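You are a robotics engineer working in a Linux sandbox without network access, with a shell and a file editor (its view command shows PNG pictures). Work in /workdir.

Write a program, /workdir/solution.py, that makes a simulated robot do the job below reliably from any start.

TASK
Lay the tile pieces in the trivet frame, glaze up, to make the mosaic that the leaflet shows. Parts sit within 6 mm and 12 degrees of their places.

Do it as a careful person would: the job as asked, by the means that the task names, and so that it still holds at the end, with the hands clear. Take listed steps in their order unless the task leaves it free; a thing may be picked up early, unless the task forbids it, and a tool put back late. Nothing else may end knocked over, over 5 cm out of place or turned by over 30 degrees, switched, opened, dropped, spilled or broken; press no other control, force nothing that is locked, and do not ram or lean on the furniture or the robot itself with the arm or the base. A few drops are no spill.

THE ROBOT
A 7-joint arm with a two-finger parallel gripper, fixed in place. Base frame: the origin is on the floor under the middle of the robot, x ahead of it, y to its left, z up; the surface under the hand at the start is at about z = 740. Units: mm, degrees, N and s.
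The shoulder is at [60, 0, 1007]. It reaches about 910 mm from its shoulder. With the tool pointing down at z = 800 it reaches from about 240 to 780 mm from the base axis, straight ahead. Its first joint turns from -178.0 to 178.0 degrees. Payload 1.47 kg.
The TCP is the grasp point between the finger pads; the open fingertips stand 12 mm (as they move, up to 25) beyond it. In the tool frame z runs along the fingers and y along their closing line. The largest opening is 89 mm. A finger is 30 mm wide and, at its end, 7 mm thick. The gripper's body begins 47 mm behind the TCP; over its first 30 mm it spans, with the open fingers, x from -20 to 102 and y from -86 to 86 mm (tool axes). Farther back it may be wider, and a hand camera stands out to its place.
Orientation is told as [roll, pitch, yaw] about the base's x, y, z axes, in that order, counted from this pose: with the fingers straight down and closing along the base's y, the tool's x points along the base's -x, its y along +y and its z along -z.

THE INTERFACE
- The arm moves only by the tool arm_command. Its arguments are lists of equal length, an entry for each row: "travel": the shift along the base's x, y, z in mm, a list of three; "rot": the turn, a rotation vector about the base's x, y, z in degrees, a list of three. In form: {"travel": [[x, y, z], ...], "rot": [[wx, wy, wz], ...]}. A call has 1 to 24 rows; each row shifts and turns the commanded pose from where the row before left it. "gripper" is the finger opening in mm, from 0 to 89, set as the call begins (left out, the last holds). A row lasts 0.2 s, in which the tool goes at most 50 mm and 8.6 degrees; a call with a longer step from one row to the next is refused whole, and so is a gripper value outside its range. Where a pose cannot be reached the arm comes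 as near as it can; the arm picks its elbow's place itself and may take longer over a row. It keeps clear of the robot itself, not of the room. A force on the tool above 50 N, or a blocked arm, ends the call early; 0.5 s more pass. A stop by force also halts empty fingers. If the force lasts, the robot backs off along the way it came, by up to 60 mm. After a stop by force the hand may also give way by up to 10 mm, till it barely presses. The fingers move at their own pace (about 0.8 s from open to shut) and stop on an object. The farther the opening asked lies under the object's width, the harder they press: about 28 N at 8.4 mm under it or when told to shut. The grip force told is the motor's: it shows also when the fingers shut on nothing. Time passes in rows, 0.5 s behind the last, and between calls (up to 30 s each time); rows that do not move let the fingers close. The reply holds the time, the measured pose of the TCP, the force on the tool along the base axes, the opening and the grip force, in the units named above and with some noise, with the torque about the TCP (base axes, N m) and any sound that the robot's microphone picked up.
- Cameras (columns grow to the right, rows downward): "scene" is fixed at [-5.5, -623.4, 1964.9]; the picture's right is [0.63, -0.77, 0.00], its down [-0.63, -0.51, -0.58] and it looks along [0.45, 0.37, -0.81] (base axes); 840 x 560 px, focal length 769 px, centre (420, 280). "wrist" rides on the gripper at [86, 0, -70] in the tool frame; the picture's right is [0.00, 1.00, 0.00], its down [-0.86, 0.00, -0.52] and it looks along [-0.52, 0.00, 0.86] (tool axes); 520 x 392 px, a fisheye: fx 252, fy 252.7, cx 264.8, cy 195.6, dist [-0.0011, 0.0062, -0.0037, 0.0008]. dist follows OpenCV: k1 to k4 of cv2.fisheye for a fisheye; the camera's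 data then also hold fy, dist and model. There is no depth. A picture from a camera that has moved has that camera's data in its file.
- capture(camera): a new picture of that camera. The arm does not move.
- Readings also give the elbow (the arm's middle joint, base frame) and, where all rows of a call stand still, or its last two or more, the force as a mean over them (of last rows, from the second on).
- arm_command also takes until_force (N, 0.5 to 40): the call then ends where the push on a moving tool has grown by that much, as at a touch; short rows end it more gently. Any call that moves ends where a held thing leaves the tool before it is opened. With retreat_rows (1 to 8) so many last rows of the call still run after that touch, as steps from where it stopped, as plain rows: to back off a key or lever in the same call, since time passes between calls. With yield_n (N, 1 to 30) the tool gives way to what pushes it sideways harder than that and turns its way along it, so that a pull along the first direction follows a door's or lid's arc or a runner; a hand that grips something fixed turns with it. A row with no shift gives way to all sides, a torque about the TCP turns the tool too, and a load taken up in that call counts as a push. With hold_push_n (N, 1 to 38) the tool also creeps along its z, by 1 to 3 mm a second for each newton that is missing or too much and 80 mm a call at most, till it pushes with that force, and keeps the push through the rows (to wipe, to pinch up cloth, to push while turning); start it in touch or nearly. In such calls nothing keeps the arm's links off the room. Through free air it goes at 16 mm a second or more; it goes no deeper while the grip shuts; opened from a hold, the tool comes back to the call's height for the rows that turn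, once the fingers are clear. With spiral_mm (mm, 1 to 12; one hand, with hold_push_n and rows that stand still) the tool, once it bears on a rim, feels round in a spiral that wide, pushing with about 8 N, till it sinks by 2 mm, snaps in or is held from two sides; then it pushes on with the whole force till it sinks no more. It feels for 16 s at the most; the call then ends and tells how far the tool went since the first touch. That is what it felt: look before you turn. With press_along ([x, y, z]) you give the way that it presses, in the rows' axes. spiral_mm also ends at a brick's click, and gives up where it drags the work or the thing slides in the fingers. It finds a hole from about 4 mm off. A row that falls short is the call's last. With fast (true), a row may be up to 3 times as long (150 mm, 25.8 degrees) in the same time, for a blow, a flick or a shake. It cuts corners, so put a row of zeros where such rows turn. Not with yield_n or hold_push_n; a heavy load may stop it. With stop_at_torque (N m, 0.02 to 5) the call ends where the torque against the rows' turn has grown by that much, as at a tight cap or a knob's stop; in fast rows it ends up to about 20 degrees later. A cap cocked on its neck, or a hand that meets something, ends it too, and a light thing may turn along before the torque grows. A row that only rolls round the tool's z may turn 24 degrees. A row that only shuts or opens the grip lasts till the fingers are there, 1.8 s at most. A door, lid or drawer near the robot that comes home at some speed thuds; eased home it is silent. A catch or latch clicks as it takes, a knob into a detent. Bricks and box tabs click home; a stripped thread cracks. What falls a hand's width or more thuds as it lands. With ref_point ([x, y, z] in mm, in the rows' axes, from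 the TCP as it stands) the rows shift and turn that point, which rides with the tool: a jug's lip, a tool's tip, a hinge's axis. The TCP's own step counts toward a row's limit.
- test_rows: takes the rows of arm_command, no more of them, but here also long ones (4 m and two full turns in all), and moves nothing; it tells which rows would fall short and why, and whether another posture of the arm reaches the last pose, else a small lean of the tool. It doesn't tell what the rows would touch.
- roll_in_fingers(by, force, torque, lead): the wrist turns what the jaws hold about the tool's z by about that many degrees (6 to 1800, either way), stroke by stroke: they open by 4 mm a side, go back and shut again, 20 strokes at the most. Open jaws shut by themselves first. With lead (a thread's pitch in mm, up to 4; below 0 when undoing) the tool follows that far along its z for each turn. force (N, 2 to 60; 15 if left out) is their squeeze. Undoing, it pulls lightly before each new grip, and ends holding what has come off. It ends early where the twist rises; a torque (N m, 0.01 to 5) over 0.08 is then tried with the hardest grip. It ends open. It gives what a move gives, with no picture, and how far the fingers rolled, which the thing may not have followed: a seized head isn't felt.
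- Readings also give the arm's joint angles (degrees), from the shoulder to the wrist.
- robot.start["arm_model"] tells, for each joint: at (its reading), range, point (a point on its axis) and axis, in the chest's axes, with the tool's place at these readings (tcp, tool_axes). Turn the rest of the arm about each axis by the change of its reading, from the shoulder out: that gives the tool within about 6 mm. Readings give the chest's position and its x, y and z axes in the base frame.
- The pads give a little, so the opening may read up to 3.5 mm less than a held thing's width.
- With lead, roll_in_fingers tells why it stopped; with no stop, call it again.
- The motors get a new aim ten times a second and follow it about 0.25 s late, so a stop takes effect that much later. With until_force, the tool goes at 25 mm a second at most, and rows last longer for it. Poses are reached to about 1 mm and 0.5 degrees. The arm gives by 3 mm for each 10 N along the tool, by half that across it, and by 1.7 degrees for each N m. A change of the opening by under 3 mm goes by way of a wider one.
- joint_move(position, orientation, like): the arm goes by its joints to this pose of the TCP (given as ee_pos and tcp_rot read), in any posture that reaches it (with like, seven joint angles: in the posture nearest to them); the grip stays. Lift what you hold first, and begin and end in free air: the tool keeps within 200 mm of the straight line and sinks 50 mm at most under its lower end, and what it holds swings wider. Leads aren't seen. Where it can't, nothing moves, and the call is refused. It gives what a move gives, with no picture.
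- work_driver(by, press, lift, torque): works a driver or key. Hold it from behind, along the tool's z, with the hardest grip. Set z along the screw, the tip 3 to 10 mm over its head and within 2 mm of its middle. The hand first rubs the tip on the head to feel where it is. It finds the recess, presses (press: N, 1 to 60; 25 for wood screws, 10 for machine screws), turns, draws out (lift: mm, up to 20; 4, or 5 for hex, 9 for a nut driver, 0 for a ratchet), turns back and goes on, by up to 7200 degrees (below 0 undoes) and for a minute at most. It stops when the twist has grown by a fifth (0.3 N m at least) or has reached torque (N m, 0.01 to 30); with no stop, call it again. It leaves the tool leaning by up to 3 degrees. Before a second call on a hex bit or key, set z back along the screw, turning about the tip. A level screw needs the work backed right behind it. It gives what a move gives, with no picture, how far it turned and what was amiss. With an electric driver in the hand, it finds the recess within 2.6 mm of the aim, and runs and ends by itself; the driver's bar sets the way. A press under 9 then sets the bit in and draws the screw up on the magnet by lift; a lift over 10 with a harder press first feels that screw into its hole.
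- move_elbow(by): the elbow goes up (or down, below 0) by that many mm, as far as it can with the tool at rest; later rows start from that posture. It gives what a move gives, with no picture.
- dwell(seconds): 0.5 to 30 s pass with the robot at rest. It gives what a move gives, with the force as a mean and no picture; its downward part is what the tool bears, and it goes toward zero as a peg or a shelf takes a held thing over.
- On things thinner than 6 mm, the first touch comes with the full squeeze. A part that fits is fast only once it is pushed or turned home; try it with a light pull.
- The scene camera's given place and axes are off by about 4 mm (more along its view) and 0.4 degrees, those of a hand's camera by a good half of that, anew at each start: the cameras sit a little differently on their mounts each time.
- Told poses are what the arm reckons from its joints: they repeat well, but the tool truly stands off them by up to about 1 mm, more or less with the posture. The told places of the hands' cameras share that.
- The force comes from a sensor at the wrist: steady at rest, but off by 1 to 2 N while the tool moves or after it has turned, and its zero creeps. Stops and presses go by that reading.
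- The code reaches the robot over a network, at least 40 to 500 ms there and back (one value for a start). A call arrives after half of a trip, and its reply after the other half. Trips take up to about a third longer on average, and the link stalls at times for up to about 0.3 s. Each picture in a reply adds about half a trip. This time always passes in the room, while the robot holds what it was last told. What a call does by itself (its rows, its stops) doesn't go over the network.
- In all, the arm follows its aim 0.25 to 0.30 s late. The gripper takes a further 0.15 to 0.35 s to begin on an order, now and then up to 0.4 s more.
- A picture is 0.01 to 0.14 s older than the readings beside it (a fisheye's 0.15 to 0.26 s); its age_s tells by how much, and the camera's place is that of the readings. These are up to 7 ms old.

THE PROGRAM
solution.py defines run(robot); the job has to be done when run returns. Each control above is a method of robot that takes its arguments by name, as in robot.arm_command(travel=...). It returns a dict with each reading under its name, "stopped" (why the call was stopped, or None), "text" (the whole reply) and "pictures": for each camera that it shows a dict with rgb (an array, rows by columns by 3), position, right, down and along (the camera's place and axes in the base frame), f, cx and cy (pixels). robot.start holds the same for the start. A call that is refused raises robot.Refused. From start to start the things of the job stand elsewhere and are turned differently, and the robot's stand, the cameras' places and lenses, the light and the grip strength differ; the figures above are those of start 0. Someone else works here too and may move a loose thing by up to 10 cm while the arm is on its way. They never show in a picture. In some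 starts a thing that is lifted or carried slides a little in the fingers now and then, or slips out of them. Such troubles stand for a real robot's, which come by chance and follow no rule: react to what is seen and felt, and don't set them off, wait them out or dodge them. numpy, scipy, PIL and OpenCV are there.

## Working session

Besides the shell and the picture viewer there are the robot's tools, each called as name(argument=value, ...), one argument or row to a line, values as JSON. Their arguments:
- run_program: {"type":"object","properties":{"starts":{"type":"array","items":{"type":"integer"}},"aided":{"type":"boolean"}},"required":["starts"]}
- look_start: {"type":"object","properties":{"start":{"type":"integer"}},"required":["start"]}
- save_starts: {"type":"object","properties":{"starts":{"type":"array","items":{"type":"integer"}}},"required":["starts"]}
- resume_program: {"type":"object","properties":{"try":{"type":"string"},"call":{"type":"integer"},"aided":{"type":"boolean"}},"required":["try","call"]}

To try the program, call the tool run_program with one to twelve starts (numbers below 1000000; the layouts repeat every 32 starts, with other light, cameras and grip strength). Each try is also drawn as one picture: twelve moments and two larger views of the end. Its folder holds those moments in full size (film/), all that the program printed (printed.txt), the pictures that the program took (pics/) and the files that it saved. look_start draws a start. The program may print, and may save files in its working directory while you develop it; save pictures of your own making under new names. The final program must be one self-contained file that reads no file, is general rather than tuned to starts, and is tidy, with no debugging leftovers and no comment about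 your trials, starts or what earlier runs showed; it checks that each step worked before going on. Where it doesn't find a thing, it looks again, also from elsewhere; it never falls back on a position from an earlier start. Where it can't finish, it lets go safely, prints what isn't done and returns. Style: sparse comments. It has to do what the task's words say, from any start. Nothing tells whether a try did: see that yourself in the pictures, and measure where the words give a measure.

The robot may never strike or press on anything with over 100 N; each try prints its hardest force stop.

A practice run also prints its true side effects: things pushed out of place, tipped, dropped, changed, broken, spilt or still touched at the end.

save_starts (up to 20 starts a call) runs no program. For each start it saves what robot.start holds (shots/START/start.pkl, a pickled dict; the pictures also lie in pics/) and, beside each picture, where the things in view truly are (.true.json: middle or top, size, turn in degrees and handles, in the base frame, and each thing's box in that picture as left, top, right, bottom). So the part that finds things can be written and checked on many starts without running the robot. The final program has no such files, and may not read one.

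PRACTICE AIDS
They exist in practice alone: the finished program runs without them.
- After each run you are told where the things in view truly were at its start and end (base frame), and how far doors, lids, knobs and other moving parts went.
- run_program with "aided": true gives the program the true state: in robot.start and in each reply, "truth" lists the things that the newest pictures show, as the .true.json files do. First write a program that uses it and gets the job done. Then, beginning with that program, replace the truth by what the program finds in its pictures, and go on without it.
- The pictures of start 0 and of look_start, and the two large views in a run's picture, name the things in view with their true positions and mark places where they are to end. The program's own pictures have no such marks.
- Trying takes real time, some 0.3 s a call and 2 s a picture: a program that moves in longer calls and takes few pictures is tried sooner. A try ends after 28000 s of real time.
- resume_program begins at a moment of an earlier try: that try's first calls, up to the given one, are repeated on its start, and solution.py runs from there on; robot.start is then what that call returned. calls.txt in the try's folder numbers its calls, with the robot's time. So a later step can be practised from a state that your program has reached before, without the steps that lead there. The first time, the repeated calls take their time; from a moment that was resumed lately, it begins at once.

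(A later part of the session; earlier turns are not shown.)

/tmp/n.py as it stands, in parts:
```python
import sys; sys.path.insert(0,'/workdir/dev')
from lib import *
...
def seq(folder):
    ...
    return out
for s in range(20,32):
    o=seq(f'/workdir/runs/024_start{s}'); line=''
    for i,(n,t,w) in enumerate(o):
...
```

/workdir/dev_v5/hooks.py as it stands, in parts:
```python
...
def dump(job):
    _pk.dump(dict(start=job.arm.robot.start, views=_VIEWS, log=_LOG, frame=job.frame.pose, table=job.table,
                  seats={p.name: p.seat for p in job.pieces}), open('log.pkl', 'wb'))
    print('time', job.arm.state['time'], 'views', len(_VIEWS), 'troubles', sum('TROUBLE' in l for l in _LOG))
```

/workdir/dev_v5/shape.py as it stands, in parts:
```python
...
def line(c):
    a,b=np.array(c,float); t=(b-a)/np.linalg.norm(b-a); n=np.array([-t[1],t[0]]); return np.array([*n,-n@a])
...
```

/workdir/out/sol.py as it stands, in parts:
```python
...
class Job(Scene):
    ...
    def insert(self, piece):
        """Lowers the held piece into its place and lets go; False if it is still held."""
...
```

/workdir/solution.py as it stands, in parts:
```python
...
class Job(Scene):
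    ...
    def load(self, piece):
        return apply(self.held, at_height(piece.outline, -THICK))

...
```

```bash
cd /workdir && sed -n 1,200p solution.py
```

```text
"""Lays the tile pieces in the trivet frame, step by step as the leaflet shows.

The hand camera finds the frame, the pieces and whatever stands in the way. Each piece is
gripped by its upper half, measured in the fingers against the frame, lowered into its place
and checked there. Lengths are in mm, angles in degrees, poses are 4 x 4 matrices.
"""
from collections import Counter, namedtuple
from contextlib import suppress

import cv2
import numpy as np
from scipy.spatial.transform import Rotation

# The leaflet's view from above, about the frame's middle, in the order of its steps.
MOSAIC = [
    ("large", "green", [(-56.5, 31.9), (-4.9, 45.0), (-7.9, 68.6), (-66.3, 68.6)]),
    ("small", "yellow", [(-88.6, 10.9), (-58.6, 29.0), (-69.1, 68.6), (-88.6, 68.6)]),
    ("small", "red", [(57.0, 33.5), (88.6, 48.1), (88.6, 68.6), (54.0, 68.6)]),
    ("small", "white", [(18.5, 15.7), (54.4, 32.2), (51.2, 68.6), (29.5, 68.6)]),
    ("small", "blue", [(2.7, 8.5), (15.3, 14.3), (26.7, 68.6), (-5.1, 68.6)]),
    ("large", "white", [(-44.5, -13.2), (0.0, 7.2), (-4.5, 42.3), (-55.8, 29.3)]),
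    ("small", "teal", [(-88.6, -33.5), (-47.0, -14.4), (-57.9, 26.2), (-88.5, 7.7)]),
    ("large", "yellow", [(9.2, -29.8), (56.0, -38.8), (41.3, 23.2), (16.9, 12.0)]),
    ("large", "teal", [(50.8, -5.2), (88.6, -18.0), (88.6, 45.0), (43.8, 24.4)]),
    ("large", "red", [(-88.6, -68.6), (-44.2, -68.6), (-43.4, -15.7), (-88.6, -36.5)]),
    ("large", "orange", [(-40.8, -28.5), (4.4, -40.8), (13.8, 10.6), (-40.6, -14.5)]),
    ("small", "orange", [(65.9, -68.6), (88.6, -68.6), (88.6, -20.9), (51.6, -8.4)]),
    ("large", "blue", [(2.2, -68.6), (63.1, -68.6), (56.7, -41.7), (8.8, -32.5)]),
    ("small", "green", [(-41.4, -68.6), (-0.6, -68.6), (3.9, -43.6), (-40.9, -31.3)]),
]
HUES = {"red": (-15, 15), "orange": (13, 34), "yellow": (35, 62), "green": (80, 145),
        "teal": (152, 205), "blue": (205, 260), "clay": (10, 36)}
TABLE, THICK, BEVEL = 740.0, 10.0, 0.7
FRAME_OUT, FRAME_IN, FLOOR, RIM = (98.0, 78.0), (90.0, 70.0), 12.0, 17.0
LEAFLET_WIDTH, LEAFLET_HEIGHT, LEAFLET_LEAN = 420.0, 297.0, 30.0

SHOULDER = np.array([60.0, 0.0, 1007.0])
UPPER_ARM, FOREARM, STRETCH, FOLD, LEAST_BEND = 298.0, 351.0, 643.0, 170.0, 21.0
WRIST_BACK, WRIST_SIDE, ROLL_LIMIT = 247.0, 76.0, 158.0
PAD, MAX_OPENING = 15.0, 89.0
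LENS = np.array([86.0, 0.0, -70.0])

GRID = 3.0
CELLS = np.stack(np.meshgrid(np.arange(180.0, 1060.0, GRID), np.arange(-780.0, 780.0, GRID),
                             indexing="ij"), -1)


# ---------------------------------------------------------------- geometry

def wrap(angle):
    return (angle + 180.0) % 360.0 - 180.0


def unit(v):
    return v / (np.linalg.norm(v, axis=-1, keepdims=True) + 1e-12)


def direction(angle):
    a = np.radians(angle)
    return np.stack([np.cos(a), np.sin(a)], -1)


def bearing(v):
    return np.degrees(np.arctan2(v[..., 1], v[..., 0]))


def rigid(axes, origin):
    T = np.eye(4)
    T[:3, :3], T[:3, 3] = axes, origin
    return T


def flat_pose(x, y, z, yaw):
    c, s = direction(yaw)
    return rigid([[c, -s, 0], [s, c, 0], [0, 0, 1]], [x, y, z])


def step_pose(d):
    return rigid(Rotation.from_rotvec(d[3:6], degrees=True).as_matrix(), d[:3])


def inv(T):
    return rigid(T[:3, :3].T, -T[:3, :3].T @ T[:3, 3])


def apply(T, points):
    return points @ T[:3, :3].T + T[:3, 3]


def yaw_of(T):
    return float(bearing(T[:2, 0]))


def slope_of(T):
    return float(np.degrees(np.arccos(np.clip(T[2, 2], -1, 1))))


def levelled(T, z):
    return flat_pose(T[0, 3], T[1, 3], z, yaw_of(T))


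def apart(A, B):
    return float(np.linalg.norm(A[:2, 3] - B[:2, 3])), abs(wrap(yaw_of(A) - yaw_of(B)))


def at_height(xy, z):
    xy = np.asarray(xy, float)
    return np.concatenate([xy, np.broadcast_to(z, xy.shape[:-1])[..., None]], -1)


def rectangle(x0, x1, y0, y1):
    return np.array([[x0, y0], [x1, y0], [x1, y1], [x0, y1]], float)


def normals_of(outline):
    along = unit(np.roll(outline, -1, 0) - outline)
    return np.stack([along[:, 1], -along[:, 0]], 1)


def along_outline(outline, spacing):
    return np.concatenate([
        np.linspace(a, b, int(np.linalg.norm(b - a) / spacing) + 1, endpoint=False)
        for a, b in zip(outline, np.roll(outline, -1, 0))])


class Prism:
    """A convex outline between two heights, as half-spaces in the base frame."""

    def __init__(self, T, outline, low, high, grow=0.0):
        sides = normals_of(outline)
        normals = np.vstack([at_height(sides, 0.0), [[0, 0, 1], [0, 0, -1]]])
        limits = np.r_[(sides * outline).sum(1), high, -low] + grow
        self.normals = normals @ T[:3, :3].T
        self.limits = limits + self.normals @ T[:3, 3]

    def gap(self, points):
        return (points @ self.normals.T - self.limits).max(-1)

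    def hides(self, eye, points):
        rate = (points - eye) @ self.normals.T
        rate[np.abs(rate) < 1e-9] = 1e-9
        cross = (self.limits - self.normals @ eye) / rate
        enter = np.where(rate < 0, cross, 0.0).max(-1)
        leave = np.where(rate > 0, cross, 1.0).min(-1)
        return enter < leave


def tip_depth(opening):
    """How far the fingertips stand beyond the TCP; they swing on 55 mm links."""
    return np.sqrt(55.0 ** 2 - (opening / 2 - 9.0) ** 2) - 29.8


def azimuth(points):
    return bearing(points[..., :2] - SHOULDER[:2])


def tool_axes(heading, tilt):
    """Heading: where the camera's side points. Tilt: how far the fingers lean that way."""
    heading, tilt = np.broadcast_arrays(heading, tilt)
    h, t = direction(heading), direction(tilt)
    x = at_height(h * t[..., :1], t[..., 1])
    z = at_height(h * t[..., 1:], -t[..., 0])
    return np.stack([x, np.cross(z, x), z], -1)


def stance(point, roll, tilt):
    """A tool pose as x, y, z, heading, tilt, given by the wrist's roll from straight outward."""
    point = np.asarray(point, float)
    return np.r_[point, azimuth(point) - roll, tilt]


def stance_pose(s):
    return rigid(tool_axes(s[3], s[4]), s[:3])


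def stance_of(T):
    heading = azimuth(T[:3, 3]) + wrap(bearing(T[:2, 1]) + 90.0 - azimuth(T[:3, 3]))
    return np.r_[T[:3, 3], heading, np.degrees(np.arcsin(T[2, 0]))]


def raised(s, dz):
    return s + np.array([0, 0, dz, 0, 0])


def between(a, b, mm=40.0, degrees=8.0):
    count = max(np.linalg.norm(b[:3] - a[:3]) / mm, np.linalg.norm(b[3:] - a[3:]) / degrees)
    return np.linspace(a, b, int(count) + 2)[1:]


# ---------------------------------------------------------------- arm

class Arm:
    def __init__(self, robot):
        self.robot = robot
        self.state = robot.start
        self.mount = np.eye(4)
        self.camera_to_tool = inv(camera_pose(robot.start["pictures"]["wrist"])) @ self.pose

    @property
    def pose(self):
```

```bash
cd /workdir && cat > /tmp/n2.py <<'EOF'
import sys; sys.path.insert(0,'/workdir/dev')
exec(open('/tmp/n.py').read().split("for s in range(20,32)")[0])
import pickle
res={}
for s in range(20,32):
    o=seq(f'/workdir/runs/024_start{s}'); line=''
    for i,(n,t,w) in enumerate(o):
        pt=o[i-1][1]; d=np.linalg.norm(t[:2]-pt[:2]); dz=t[2]-pt[2]
        if t[2]>940: c='S'
        elif d<9 and -29<dz<-11 and w<80: c='L'
        elif line[-1:] in 'LO' and w<76 and t[2]<808 and abs(w-o[i-1][2])<10: c='O'
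        elif line[-1:]=='O' and d<8 and dz>5: c='R'
        else: c='.'
        line+=c
    res[s]=(o,line)
    print(s,len(o),line.replace('.LOR.','#'))
pickle.dump(res,open('/tmp/seq.pkl','wb'))
EOF
python3 /tmp/n2.py; head -30 runs/024_start21/calls.txt; ls runs/024_start21/pics | head
```

```text
20 96 SSSSSSS...SSSSSSS....LOO.###.LOO.#.L###..#####..
21 98 SSSSSSS...#....L..###.LOO.#...#.L####.L#.L##..
22 84 SSSSSSS...###.L####.LOO.##.L...###..
23 84 SSSSSSS....LOO.#.LOO.#.LOO.####..#####..
24 88 SSSSSSS....L.........L..................#................#..........#.L.....
25 83 SSSSSSS....LOOO.#############..
26 88 SSSSSSS...#......LO#####.L...#####...#..
27 91 SSSSSSS...##.LOO.......L...######.L#..###..
28 88 SSSSSSS...####..###.L.LOO.#####.L#..
29 82 SSSSSSS...##.L....LOO.##########..
30 89 SSSSSSS.....LOO.#.L##.LOO.####....#####..
31 86 SSSSSSS...####.LOO.##....LOO.#.LOOR.####..
1 1.4 s move_elbow
2 6.2 s arm_command
3 6.3 s capture
4 8.5 s arm_command
5 8.7 s capture
6 11.7 s arm_command
7 11.9 s capture
8 14.9 s arm_command
9 15.1 s capture
10 17.3 s arm_command
11 17.4 s capture
12 20.2 s arm_command
13 20.4 s capture
14 23.0 s arm_command
15 23.2 s capture
16 34.0 s arm_command
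17 36.5 s arm_command
18 39.3 s arm_command
19 40.4 s arm_command
20 44.4 s arm_command
21 44.5 s capture
22 48.5 s arm_command
23 48.7 s capture
24 52.7 s arm_command
25 52.9 s capture
26 59.4 s move_elbow
27 62.2 s arm_command
28 62.4 s capture
29 63.4 s arm_command
30 65.6 s arm_command
000_scene.json
000_scene.png
000_wrist.json
000_wrist.png
004_wrist.json
004_wrist.png
006_wrist.json
006_wrist.png
009_wrist.json
009_wrist.png
```

```bash
cd /workdir && grep -n "^class \|^def \|    def " solution.py | sed -n 20,200p
```

```text
136:    def gap(self, points):
139:    def hides(self, eye, points):
148:def tip_depth(opening):
153:def azimuth(points):
157:def tool_axes(heading, tilt):
166:def stance(point, roll, tilt):
172:def stance_pose(s):
176:def stance_of(T):
181:def raised(s, dz):
185:def between(a, b, mm=40.0, degrees=8.0):
192:class Arm:
193:    def __init__(self, robot):
200:    def pose(self):
205:    def stance(self):
212:    def opening(self):
215:    def follow(self, poses, rest=0, **options):
229:    def go(self, *stances, mm=40.0, **options):
235:    def shift(self, target, mm=40.0, **options):
244:    def rise(self, dz, **options):
247:    def grip(self, opening):
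251:    def call(self, control, **arguments):
259:    def tidy_posture(self):
270:    def look(self):
277:def camera_pose(picture):
282:class View:
285:    def __init__(self, picture, mount, camera_to_tool, opening):
302:    def camera(self):
305:    def project(self, points, camera=None):
312:    def on_plane(self, pixels, z):
322:    def sees(self, points, solids=(), border=5.0):
332:    def sample(self, pixels):
340:class Edges:
343:    def __init__(self, outline, z, length, skip, inward=False):
355:    def facing(self, view, T):
359:    def in_sight(self, view, T, solids, aside=0.0):
363:    def across(self, view, T):
372:def fading(profile, offsets):
383:class Marks:
390:    def __init__(self, view, T, edges, use, reach, rule, shade=1.0):
427:    def offsets_at(self, T, camera=None):
431:    def errors(self, T, camera=None):
434:    def votes(self, T, moves, blur):
443:def solve(errors, sigma, scale, start=None):
460:def vote(marks_at, guess, mm, degrees, pixels_per_mm):
472:class Fit:
475:    def __init__(self, marks_at, guess, sigma, reaches, pivot=None):
481:            def errors(d):
493:def best_fit(fits):
503:class Piece:
506:    def __init__(self, size, glaze, corners):
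519:    def lie(self, face_down):
523:    def solid(self, T, grow=0.0):
526:    def corners(self, T):
529:    def marks(self, view, T, reach, state, solids=()):
544:    def fit(self, views, guess, sigma=FLAT, spans=NEAR, state="loose", pivot=None):
545:        def marks_at(T, reach):
556:    def shows(self, view, T, solids=()):
566:    def coloured(self, views, T):
570:def mismatch(piece, A, B):
577:def hue_saturation(colours):
582:def has_colour(rgb, white, name, level):
593:def table_colour(view):
602:def match_outline(piece, ring):
615:def blobs(view, colour, z):
627:def likely_poses(view, piece, z, slack):
643:def lean(slope, angle):
651:def leaning_poses(view, piece, table):
676:def on_sight_line(pose, eye, z):
680:def sightings(view, piece, z):
686:def triangulate(piece, views, guess, eye, table, state_at):
688:    def best_of(starts):
699:class Frame:
702:    def __init__(self):
712:    def solid(self, grow=0.0):
715:    def walls(self):
720:    def marks(self, view, T, reach, solids=()):
731:def top_view(views, z, solids=()):
745:def middle_layer(layers):
751:def frame_guesses(views, table):
772:def find_leaflet(views, frame, table):
796:def calibrate(views, frame, mount):
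803:        def errors(d):
815:def wrist_of(stances):
822:def in_reach(stances, slack=0.0):
835:def unwound(stances):
842:def on_tool(stances, points):
847:def finger_points(openings, pattern):
870:class Room:
873:    def __init__(self, table):
880:    def chart(self, views, frame, known):
901:    def forget(self, solids):
916:    def is_open(self, point):
921:    def blocks(self, xy):
924:    def clearance(self, stances, openings, load=NO_LOAD):
946:    def route(self, start, goal, opening, height, load=NO_LOAD):
971:def finger_room(stances, openings, solids):
982:def leaning_stances(point):
987:def by_tips(stances, openings):
995:def pad_span(tilt, depth):
1003:def pinch(outline, heading, half):
1041:class Grips:
1044:    def __init__(self, piece, settings, any_way):
1064:    def at(self, T):
1073:    def blame(self, index):
1086:def stance_cost(room, stances, openings, solids, lift):
1116:class Trouble(Exception):
1120:def unless(stopped):
1125:class Scene:
1128:    def __init__(self, robot):
1134:    def table(self):
1137:    def laid(self, but=None):
1140:    def solids(self, but=None, grow=0.0):
1143:    def travel(self, goal, opening=None, load=NO_LOAD, rest=2):
1154:    def view_of(self, point, distance, rolls=(), sides=(0.0,), unlike=None, face=UP):
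1180:    def two_views(self, point, distance, first=None, face=UP):
1185:    def survey(self, spots):
1195:    def bare_spots(self, near, radius, but=None):
1207:    def feel_table(self):
1219:    def frame_marks(self, view, T, reach, hidden=(), but=None):
1228:    def move_frame(self, pose):
1233:    def find_frame(self, views):
1234:        def fit_in(some, guess, mm, degrees):
1235:            def marks_at(T, reach):
1240:        def support(pose):
1252:    def track_frame(self, view, hidden=(), but=None):
1253:        def marks_at(T, reach):
1262:    def align(self, views, hidden=(), but=None):
1269:    def refind_frame(self):
1275:    def get_bearings(self):
1299:    def in_frame(self, pose, margin=0.0):
1302:    def state_at(self, pose):
1306:    def accept(self, piece, pose):
1316:    def doubt(self, piece):
1320:    def sure_others(self, piece):
1323:    def is_twin(self, piece, pose):
1327:    def may_rest(self, piece, pose):
1338:    def spot(self, views):
1348:    def review(self, view, but=None):
1360:    def on_floor(self, piece, views, around):
1368:    def update_seats(self, view, but):
1375:    def examine(self, piece, around, distance, first=None):
1400:    def clues(self, piece, views):
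1408:    def in_space(self, piece, views, around):
1422:    def finds(self, piece, around):
1429:    def search(self, piece):
1454:    def check(self):
1468:class Job(Scene):
1469:    def __init__(self, robot):
1478:    def grips(self, piece, fine=True):
1486:    def pick_cost(self, piece, grips, pose):
1491:    def place_cost(self, piece):
1500:    def choose_grip(self, piece):
1517:    def best_seat(self, piece, bumps=()):
1538:    def release_height(self, piece, tool):
1547:    def holding_at(self, piece, x, y, yaw, clear):
1554:    def load(self, piece):
1559:    def approach(self, piece):
1575:    def pick(self, piece):
1589:    def measure_held(self, piece, view, spans):
1609:    def carry(self, piece, x, y, yaw):
1613:    def let_go(self, widen=9.0):
1618:    def put_down(self, piece, x, y, yaw):
1625:    def set_aside(self, piece):
1648:    def insert(self, piece):
1680:    def turn_over(self, piece):
1706:    def holds(self):
1709:    def slide(self, piece, target):
1738:    def push(self, piece, target):
1748:    def topple(self, piece):
1758:    def shove(self, piece, xy, levels, way, length):
1782:    def see_result(self, piece):
1787:    def in_the_way(self, piece):
1799:    def toward_room(self, piece):
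1813:    def step(self, piece):
1840:    def recover(self, piece):
1860:    def lay_all(self):
1872:    def withdraw(self):
1880:def attempt(action, times):
1891:def run(robot):
```

```bash
cd /workdir && cat > /tmp/sheet.py <<'EOF'
import pickle,cv2,numpy as np,re,sys
res=pickle.load(open('/tmp/seq.pkl','rb'))
def sheet(items,name):
    rows=[]
    for s,i0 in items:
        o,line=res[s]; ims=[]
        for i in range(i0,i0+5):
            if 0<=i<len(o):
                im=cv2.imread(f'/workdir/runs/024_start{s}/pics/{o[i][0]:03d}_wrist.png')
                im=cv2.resize(im,(390,294),interpolation=cv2.INTER_AREA)
                cv2.putText(im,f's{s} c{o[i][0]} {line[i]} z{o[i][1][2]:.0f}',(4,16),0,.55,(255,0,255),2)
            else: im=np.zeros((294,390,3),np.uint8)
            ims.append(im)
        rows.append(np.hstack(ims))
    cv2.imwrite(name,np.vstack(rows))
items=[]
for s,(o,line) in res.items():
    if s==24: continue
    for m in re.finditer(r'L\.\.|LO\.|\.\.\.\.\.LO\.',line):
        items.append((s,m.start()-1))
print(items)
sheet(items[:4],'/tmp/sl0.png')
if items[4:]: sheet(items[4:8],'/tmp/sl1.png')
EOF
python3 /tmp/sheet.py; sed -n 1555,1680p solution.py; sed -n 1810,1911p solution.py
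```

```text
[(21, 18), (22, 62), (26, 15), (26, 48), (27, 30), (29, 20)]
        return apply(self.held, at_height(piece.outline, -THICK))

    # ------------------------------------------------------------ handling

    def approach(self, piece):
        """Hovers over the piece; tells whether it lies as thought, so that a grip can be had."""
        hover = self.grip
        self.travel(raised(hover.stance, HOVER), hover.opening)
        view = self.arm.look()
        fit = piece.fit([view], piece.pose, FLAT, WIDE, self.state_at(piece.pose))
        self.review(view, piece)
        if not fit.good:
            hover.grips.blame(hover.index)
            self.doubt(piece)
            self.spot([view])
            return False
        piece.pose = fit.pose
        self.grip = self.choose_grip(piece)
        return self.grip is not None and np.abs(self.grip.stance - hover.stance).max() < 9.0

    def pick(self, piece):
        arm, grip = self.arm, self.grip
        stopped = (arm.go(raised(grip.stance, HOVER - 8.0), gripper=float(grip.opening))
                   or arm.go(raised(grip.stance, 11.0), mm=5.0, until_force=7.0)
                   or arm.go(grip.stance, mm=2.5, until_force=6.0, rest=1))
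        if stopped:
            raise Trouble("the fingers met something")
        arm.grip(grip.width - 11.0)
        if arm.opening < grip.width - 8.0:
            raise Trouble("the fingers shut on nothing")
        self.held, self.origin = inv(arm.pose) @ piece.pose, piece.pose
        unless(arm.rise(CARRY, mm=10.0, rest=2))
        return self.measure_held(piece, arm.look(), WIDE)

    def measure_held(self, piece, view, spans):
        """Measures how the piece sits in the fingers; tells whether it is still near level."""
        if not self.holds():
            raise Trouble("it slipped out")
        guess = view.tool @ self.held
        pivot = flat_pose(*guess[:3, 3], self.arm.stance[3])
        fit = piece.fit([view], guess, CLAMPED, spans, "held", pivot)
        if fit.score < 0.88:
            starts = [pivot @ step_pose(np.array([0, 0, -drop, 0, pitch, yaw])) @ inv(pivot) @ guess
                      for drop, pitch, yaw in SLIDES]
            other = best_fit(piece.fit([view], T, CLAMPED, WIDE, "held", pivot) for T in starts)
            if other.score < 0.8:
                other = piece.fit([view], other.pose, FREE, WIDE, "held")
            if other.merit > fit.merit + 0.07:
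                fit = other
        if fit.good:
            self.held = inv(view.tool) @ fit.pose
        piece.pose = view.tool @ self.held
        return fit.good and slope_of(piece.pose) < 7.0

    def carry(self, piece, x, y, yaw):
        clear = max(apply(self.arm.pose, self.load(piece))[:, 2].min() - self.table, CARRY)
        self.travel(self.holding_at(piece, x, y, yaw, clear), load=self.load(piece), rest=0)

    def let_go(self, widen=9.0):
        self.arm.grip(self.arm.opening + widen)
        self.held = None
        self.arm.rise(25.0, mm=10.0, rest=2)

    def put_down(self, piece, x, y, yaw):
        self.carry(piece, x, y, yaw)
        self.arm.go(self.holding_at(piece, x, y, yaw, 6.0), mm=5.0, until_force=6.0)
        stopped = self.arm.go(self.holding_at(piece, x, y, yaw, 0.5), mm=1.5, until_force=4.0)
        piece.pose = levelled(self.arm.pose @ self.held, self.table + THICK)
        self.let_go(14.0)

    def set_aside(self, piece):
        """Puts the held piece down on the table where a good grip on it can be had."""
        now, placing = self.arm.pose @ self.held, self.place_cost(piece)
        here, options = self.arm.stance, []
        for radius in (70.0, 55.0, 42.0):
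            spots = self.bare_spots(now[:2, 3], radius, piece)
            for xy in [*spots[:120:10], *spots[120::max(len(spots) // 16, 1)]]:
                for roll in (0, 35, -35, 70, -70, 95, -95, 125, -125):
                    yaw = yaw_of(now) + azimuth(xy) - roll - here[3]
                    down = self.holding_at(piece, *xy, yaw, 0.5)
                    cost = stance_cost(self.room, down[None], self.arm.opening + 14.0, [], HOVER)[0]
                    if np.isfinite(cost) and self.room.route(
                            here, raised(down, CARRY), self.arm.opening, here[2], self.load(piece)):
                        again = self.pick_cost(piece, self.grips(piece),
                                               flat_pose(*xy, self.table + THICK, yaw)) + placing
                        options.append((cost + min(again.min(), 99.0)
                                        + np.linalg.norm(xy - now[:2, 3]) / 60.0, *xy, yaw))
            if options and min(options)[0] < 20.0:
                break
        if not options:
            raise Trouble("there is no room to set it down")
        self.put_down(piece, *min(options)[1:])

    def insert(self, piece):
        """Lowers the held piece into its place and lets go; False if it is still held."""
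        arm, bumps = self.arm, []
        target = self.frame.pose @ self.best_seat(piece)
        self.carry(piece, *target[:2, 3], yaw_of(target))
        while True:
            seat = self.best_seat(piece, bumps[1:])
            over = self.frame.pose @ flat_pose(0, 0, THICK + 6.0, 0) @ seat @ inv(self.held)
            unless(arm.shift(over, mm=5.0, until_force=6.0, rest=2))
            view = arm.look()
            if not self.measure_held(piece, view, NEAR):
                return False
            if not self.track_frame(view, [piece.solid(piece.pose, 1.0)]):
                self.put_down(piece, *self.origin[:2, 3], yaw_of(self.origin))
                self.refind_frame()
                return True
            tool = self.frame.pose @ seat @ inv(self.held)
            lift = self.release_height(piece, tool)
            stopped = arm.shift(flat_pose(0, 0, THICK + 2.5, 0) @ tool, mm=2.0, until_force=6.0)
            if not stopped and mismatch(piece, arm.pose @ self.held, tool @ self.held) > 2.5:
                raise Trouble("the arm fell short")
            stopped = stopped or arm.shift(flat_pose(0, 0, lift, 0) @ tool, mm=1.2, until_force=3.5)
            if not self.holds():
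                raise Trouble("it slipped out")
            if not stopped or arm.pose[2, 3] - tool[2, 3] < max(lift + 1.0, 3.0) or len(bumps) > 3:
                break
            bumps.append(seat)
        piece.pose = self.frame.pose @ seat
        self.let_go()
        self.examine(piece, piece.pose, 135.0, arm.look())
        return True

    def turn_over(self, piece):
            raise Trouble("there is no way to grip it")
        return flat_pose(*(here + 22.0 * unit(spots[0] - here)), 0.0, yaw_of(piece.pose))

    def step(self, piece):
        """Does the next thing that brings the piece nearer to lying in its place."""
        self.arm.tidy_posture()
        if piece in self.unsure:
            return self.search(piece)
        self.touched = True
        shift, turn = apart(piece.pose, self.frame.pose @ piece.place)
        slope, low = slope_of(piece.pose), piece.corners(piece.pose)[:, 2].min() - self.table
        if slope > 60.0:
            return self.topple(piece)
        neighbour = None if piece.face_down else self.in_the_way(piece)
        if neighbour is not None:
            self.slides[neighbour] += 1
            return self.slide(neighbour, self.frame.pose @ neighbour.place)
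        near = shift < 20.0 and turn < 25.0 and slope < 25.0 and not piece.face_down
        nudge = near and low < FLOOR + THICK + 3.0 and self.slides[piece] < 3
        self.grip = None if nudge else self.choose_grip(piece)
        if self.grip is None:
            self.slides[piece] += 1
            target = self.frame.pose @ self.best_seat(piece) if near else self.toward_room(piece)
            return (self.push if slope > 3.0 else self.slide)(piece, target)
        if self.approach(piece):
            self.slides[piece] = 0
            finish = self.turn_over if piece.face_down else self.insert
            if not (self.pick(piece) and self.grip.fine and finish(piece)):
                self.set_aside(piece)

    def recover(self, piece):
        """Leaves the hand empty and above the table, the piece put down if it is still held."""
        if self.grip is not None:
            self.grip.grips.blame(self.grip.index)
        if self.holds():
            try:
                self.arm.rise(10.0)
                self.set_aside(piece)
            except Trouble:
                if self.holds():
                    self.arm.rise(self.table - self.arm.pose[2, 3], mm=3.0, until_force=4.0)
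        if self.held is not None:
            piece.pose = levelled(self.arm.pose @ self.held, self.table + THICK)
        if self.holds():
            self.let_go(14.0)
        elif self.arm.pose[2, 3] < self.table + 70.0:
            self.arm.rise(30.0, mm=10.0)
        self.held = None
        self.doubt(piece)

    def lay_all(self):
        """Always works on the first piece, in the leaflet's order, that does not lie right."""
        while todo := [p for p in self.pieces if p.seat is None and self.tries[p] < TRIES]:
            piece, self.grip = todo[0], None
            self.tries[piece] += 1
            try:
                self.step(piece)
            except Trouble as trouble:
                self.amiss[piece] = str(trouble)
                self.tries[piece] += 6 * (self.amiss[piece] == "it is not in sight")
                self.recover(piece)

    def withdraw(self):
        self.arm.tidy_posture()
        try:
            self.travel(stance((450.0, 0.0, self.table + 220.0), 0.0, 0.0), MAX_OPENING)
        except Trouble:
            self.arm.rise(60.0, mm=10.0, until_force=8.0)


def attempt(action, times):
    """Repeats the action until it goes through; returns what was amiss if it never does."""
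    amiss = None
    for _ in range(times):
        try:
            return action()
        except Trouble as trouble:
            amiss = str(trouble)
    return amiss


def run(robot):
    job = Job(robot)
    amiss = attempt(job.get_bearings, 3)
    if amiss:
        print(f"Not done: no piece is laid, as {amiss}.")
        job.withdraw()
        return
    job.lay_all()
    for _ in range(3):
        job.touched = False
        amiss = attempt(job.check, 2)
        job.lay_all()
        if not job.touched:
            break
    job.withdraw()
    if amiss:
        print(f"Not done: the last look at the mosaic ({amiss}).")
    for piece in job.pieces:
        if piece.seat is None:
            print(f"Not done: the {piece.name} ({job.amiss.get(piece, 'it does not sit right')}).")
    print(f"{len(job.laid())} of {len(job.pieces)} pieces lie in their places.")
```

View /tmp/sl0.png

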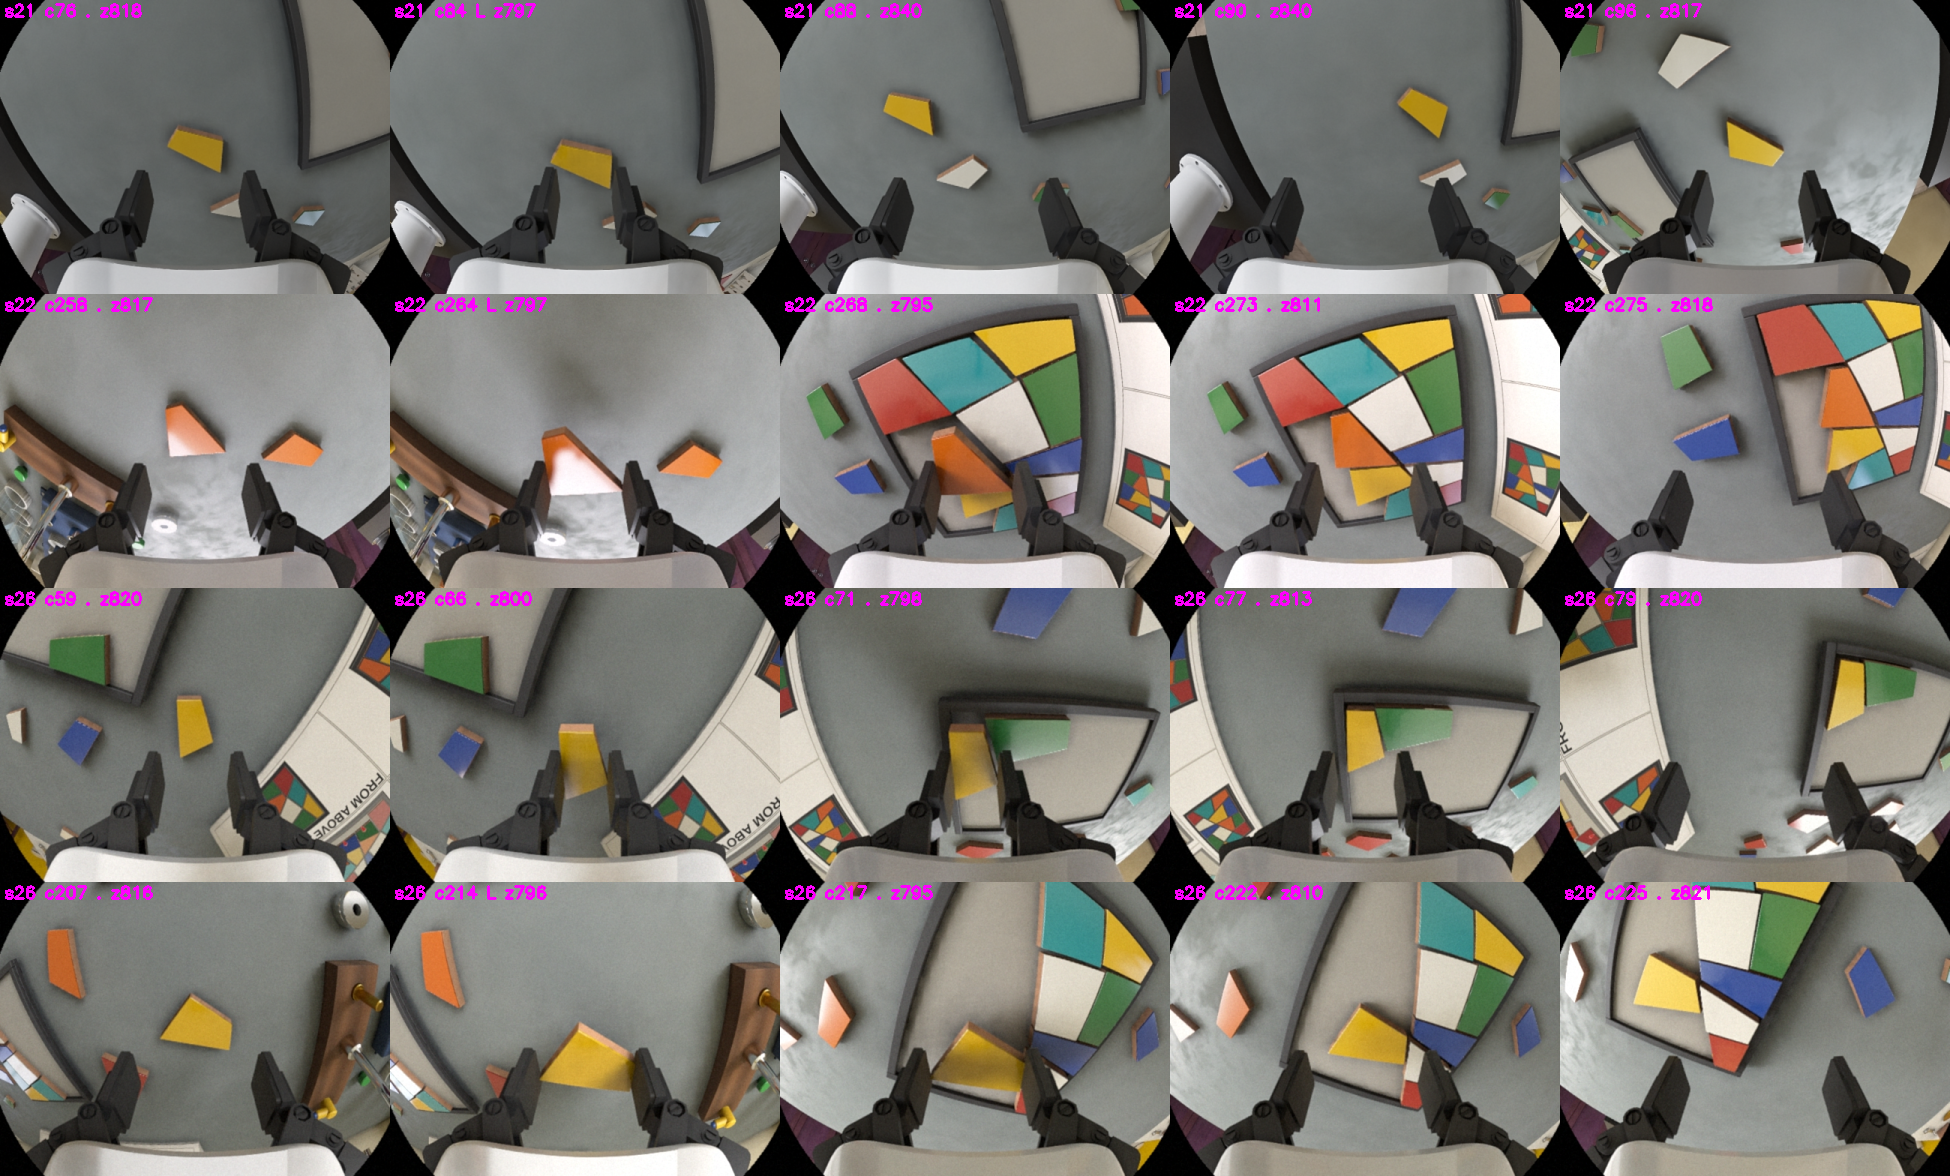

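View /tmp/sl1.png

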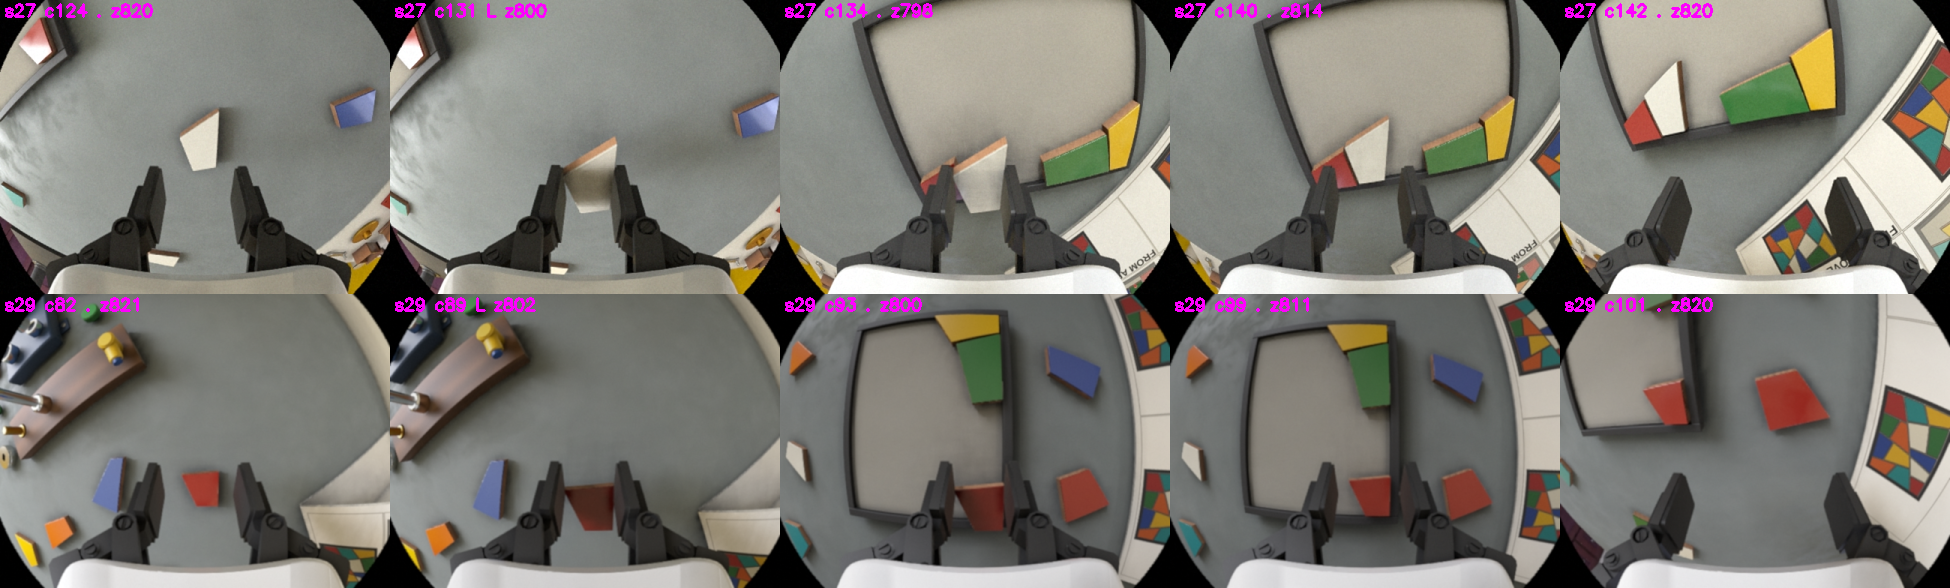

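```bash
cd /workdir && cat > /tmp/n3.py <<'EOF'
import pickle,numpy as np,cv2
res=pickle.load(open('/tmp/seq.pkl','rb'))
odd={}
for s,(o,_) in res.items():
    T=np.array([t for n,t,w in o]); used=np.zeros(len(o),bool); cyc=0
    d=lambda i,j: np.linalg.norm(T[i,:2]-T[j,:2]); dz=lambda i,j: T[j,2]-T[i,2]
    i=0
    while i<len(o)-4:
        if T[i,2]<850 and d(i,i+1)<12 and -30<dz(i,i+1)<-10 and d(i+1,i+2)>30 and abs(dz(i+1,i+2))<12 and d(i+2,i+3)<9 and 5<dz(i+2,i+3)<25:
            used[i:i+5]=True; cyc+=1; i+=5
        else: i+=1
    rest=[k for k in range(len(o)) if not used[k] and T[k,2]<940]
    first=np.argmax(used)
    odd[s]=rest
    print(s,'cycles',cyc,' '.join(f'{o[k][0]}:{T[k,2]:.0f}' for k in rest))
pickle.dump(odd,open('/tmp/odd.pkl','wb'))
EOF
python3 /tmp/n3.py
```

```text
20 cycles 14 26:838 29:877 31:839 60:838 63:875 65:838 195:817 202:798 277:819 279:819 382:872 384:871
21 cycles 14 28:838 30:876 33:839 60:820 71:841 73:841 76:818 84:797 88:840 90:840 202:820 208:800 211:799 240:820 246:799 332:820 338:799 366:818 372:797 417:872 419:871
22 cycles 14 26:838 28:876 31:838 100:818 107:797 337:871 339:871
23 cycles 14 27:838 30:876 33:838 240:819 242:820 340:873 342:871
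24 cycles 14 28:838 30:876 33:837 188:819 194:799 254:817 256:822 264:820 266:820 364:871 366:871
25 cycles 13 27:838 29:876 32:838 36:817 44:797 47:796 52:796 59:805 61:819 337:872 339:872
26 cycles 14 26:837 29:876 32:838 83:821 90:800 94:799 324:819 333:841 335:842 356:873 358:873
27 cycles 14 28:838 30:876 33:838 106:819 114:841 117:841 119:842 121:841 268:820 275:800 311:819 313:821 374:872 376:872
28 cycles 14 26:837 28:875 31:839 130:818 132:819 195:816 202:796 331:818 337:798 367:871 369:871
29 cycles 14 27:838 30:876 33:838 325:872 327:871
30 cycles 14 28:838 30:876 33:839 36:818 87:820 94:800 257:820 260:820 267:819 270:819 371:872 373:872
31 cycles 13 25:838 28:876 30:838 186:815 194:841 197:841 238:819 244:799 248:798 252:797 257:811 259:819 338:871 340:872
```

```bash
cd /workdir && cat > /tmp/sheet2.py <<'EOF'
import pickle,cv2,numpy as np
res=pickle.load(open('/tmp/seq.pkl','rb')); odd=pickle.load(open('/tmp/odd.pkl','rb'))
rows=[]
for s,rest in odd.items():
    o=res[s][0]; ks=rest[(6 if s==20 else 3):-2]
    groups=[]
    for k in ks:
        if groups and k-groups[-1][-1]==1: groups[-1].append(k)
        else: groups.append([k])
    for g in groups:
        g=g+[g[-1]+1]
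        for a in range(0,len(g),8):
            rows.append((s,g[a:a+8]))
cells=[]
def cell(s,k):
    o=res[s][0]
    im=cv2.imread(f'/workdir/runs/024_start{s}/pics/{o[k][0]:03d}_wrist.png')[40:352,70:460]
    im=cv2.resize(im,(250,200),interpolation=cv2.INTER_AREA)
    cv2.putText(im,f's{s} c{o[k][0]} z{o[k][1][2]:.0f}',(4,16),0,.55,(255,0,255),2); return im
lines=[];cur=[]
for s,g in rows:
    c=[cell(s,k) for k in g]
    c[0][:,:4]=(0,255,255)
    if len(cur)+len(c)>8: lines.append(cur); cur=[]
    cur+=c
lines.append(cur)
lines=[np.hstack(l+[np.zeros((200,250,3),np.uint8)]*(8-len(l))) for l in lines]
print(len(lines))
for i in range(0,len(lines),6): cv2.imwrite(f'/tmp/od{i//6}.png',np.vstack(lines[i:i+6]))
EOF
python3 /tmp/sheet2.py; ls /tmp/od*.png
```

```text
15
/tmp/od0.png
/tmp/od1.png
/tmp/od2.png
```

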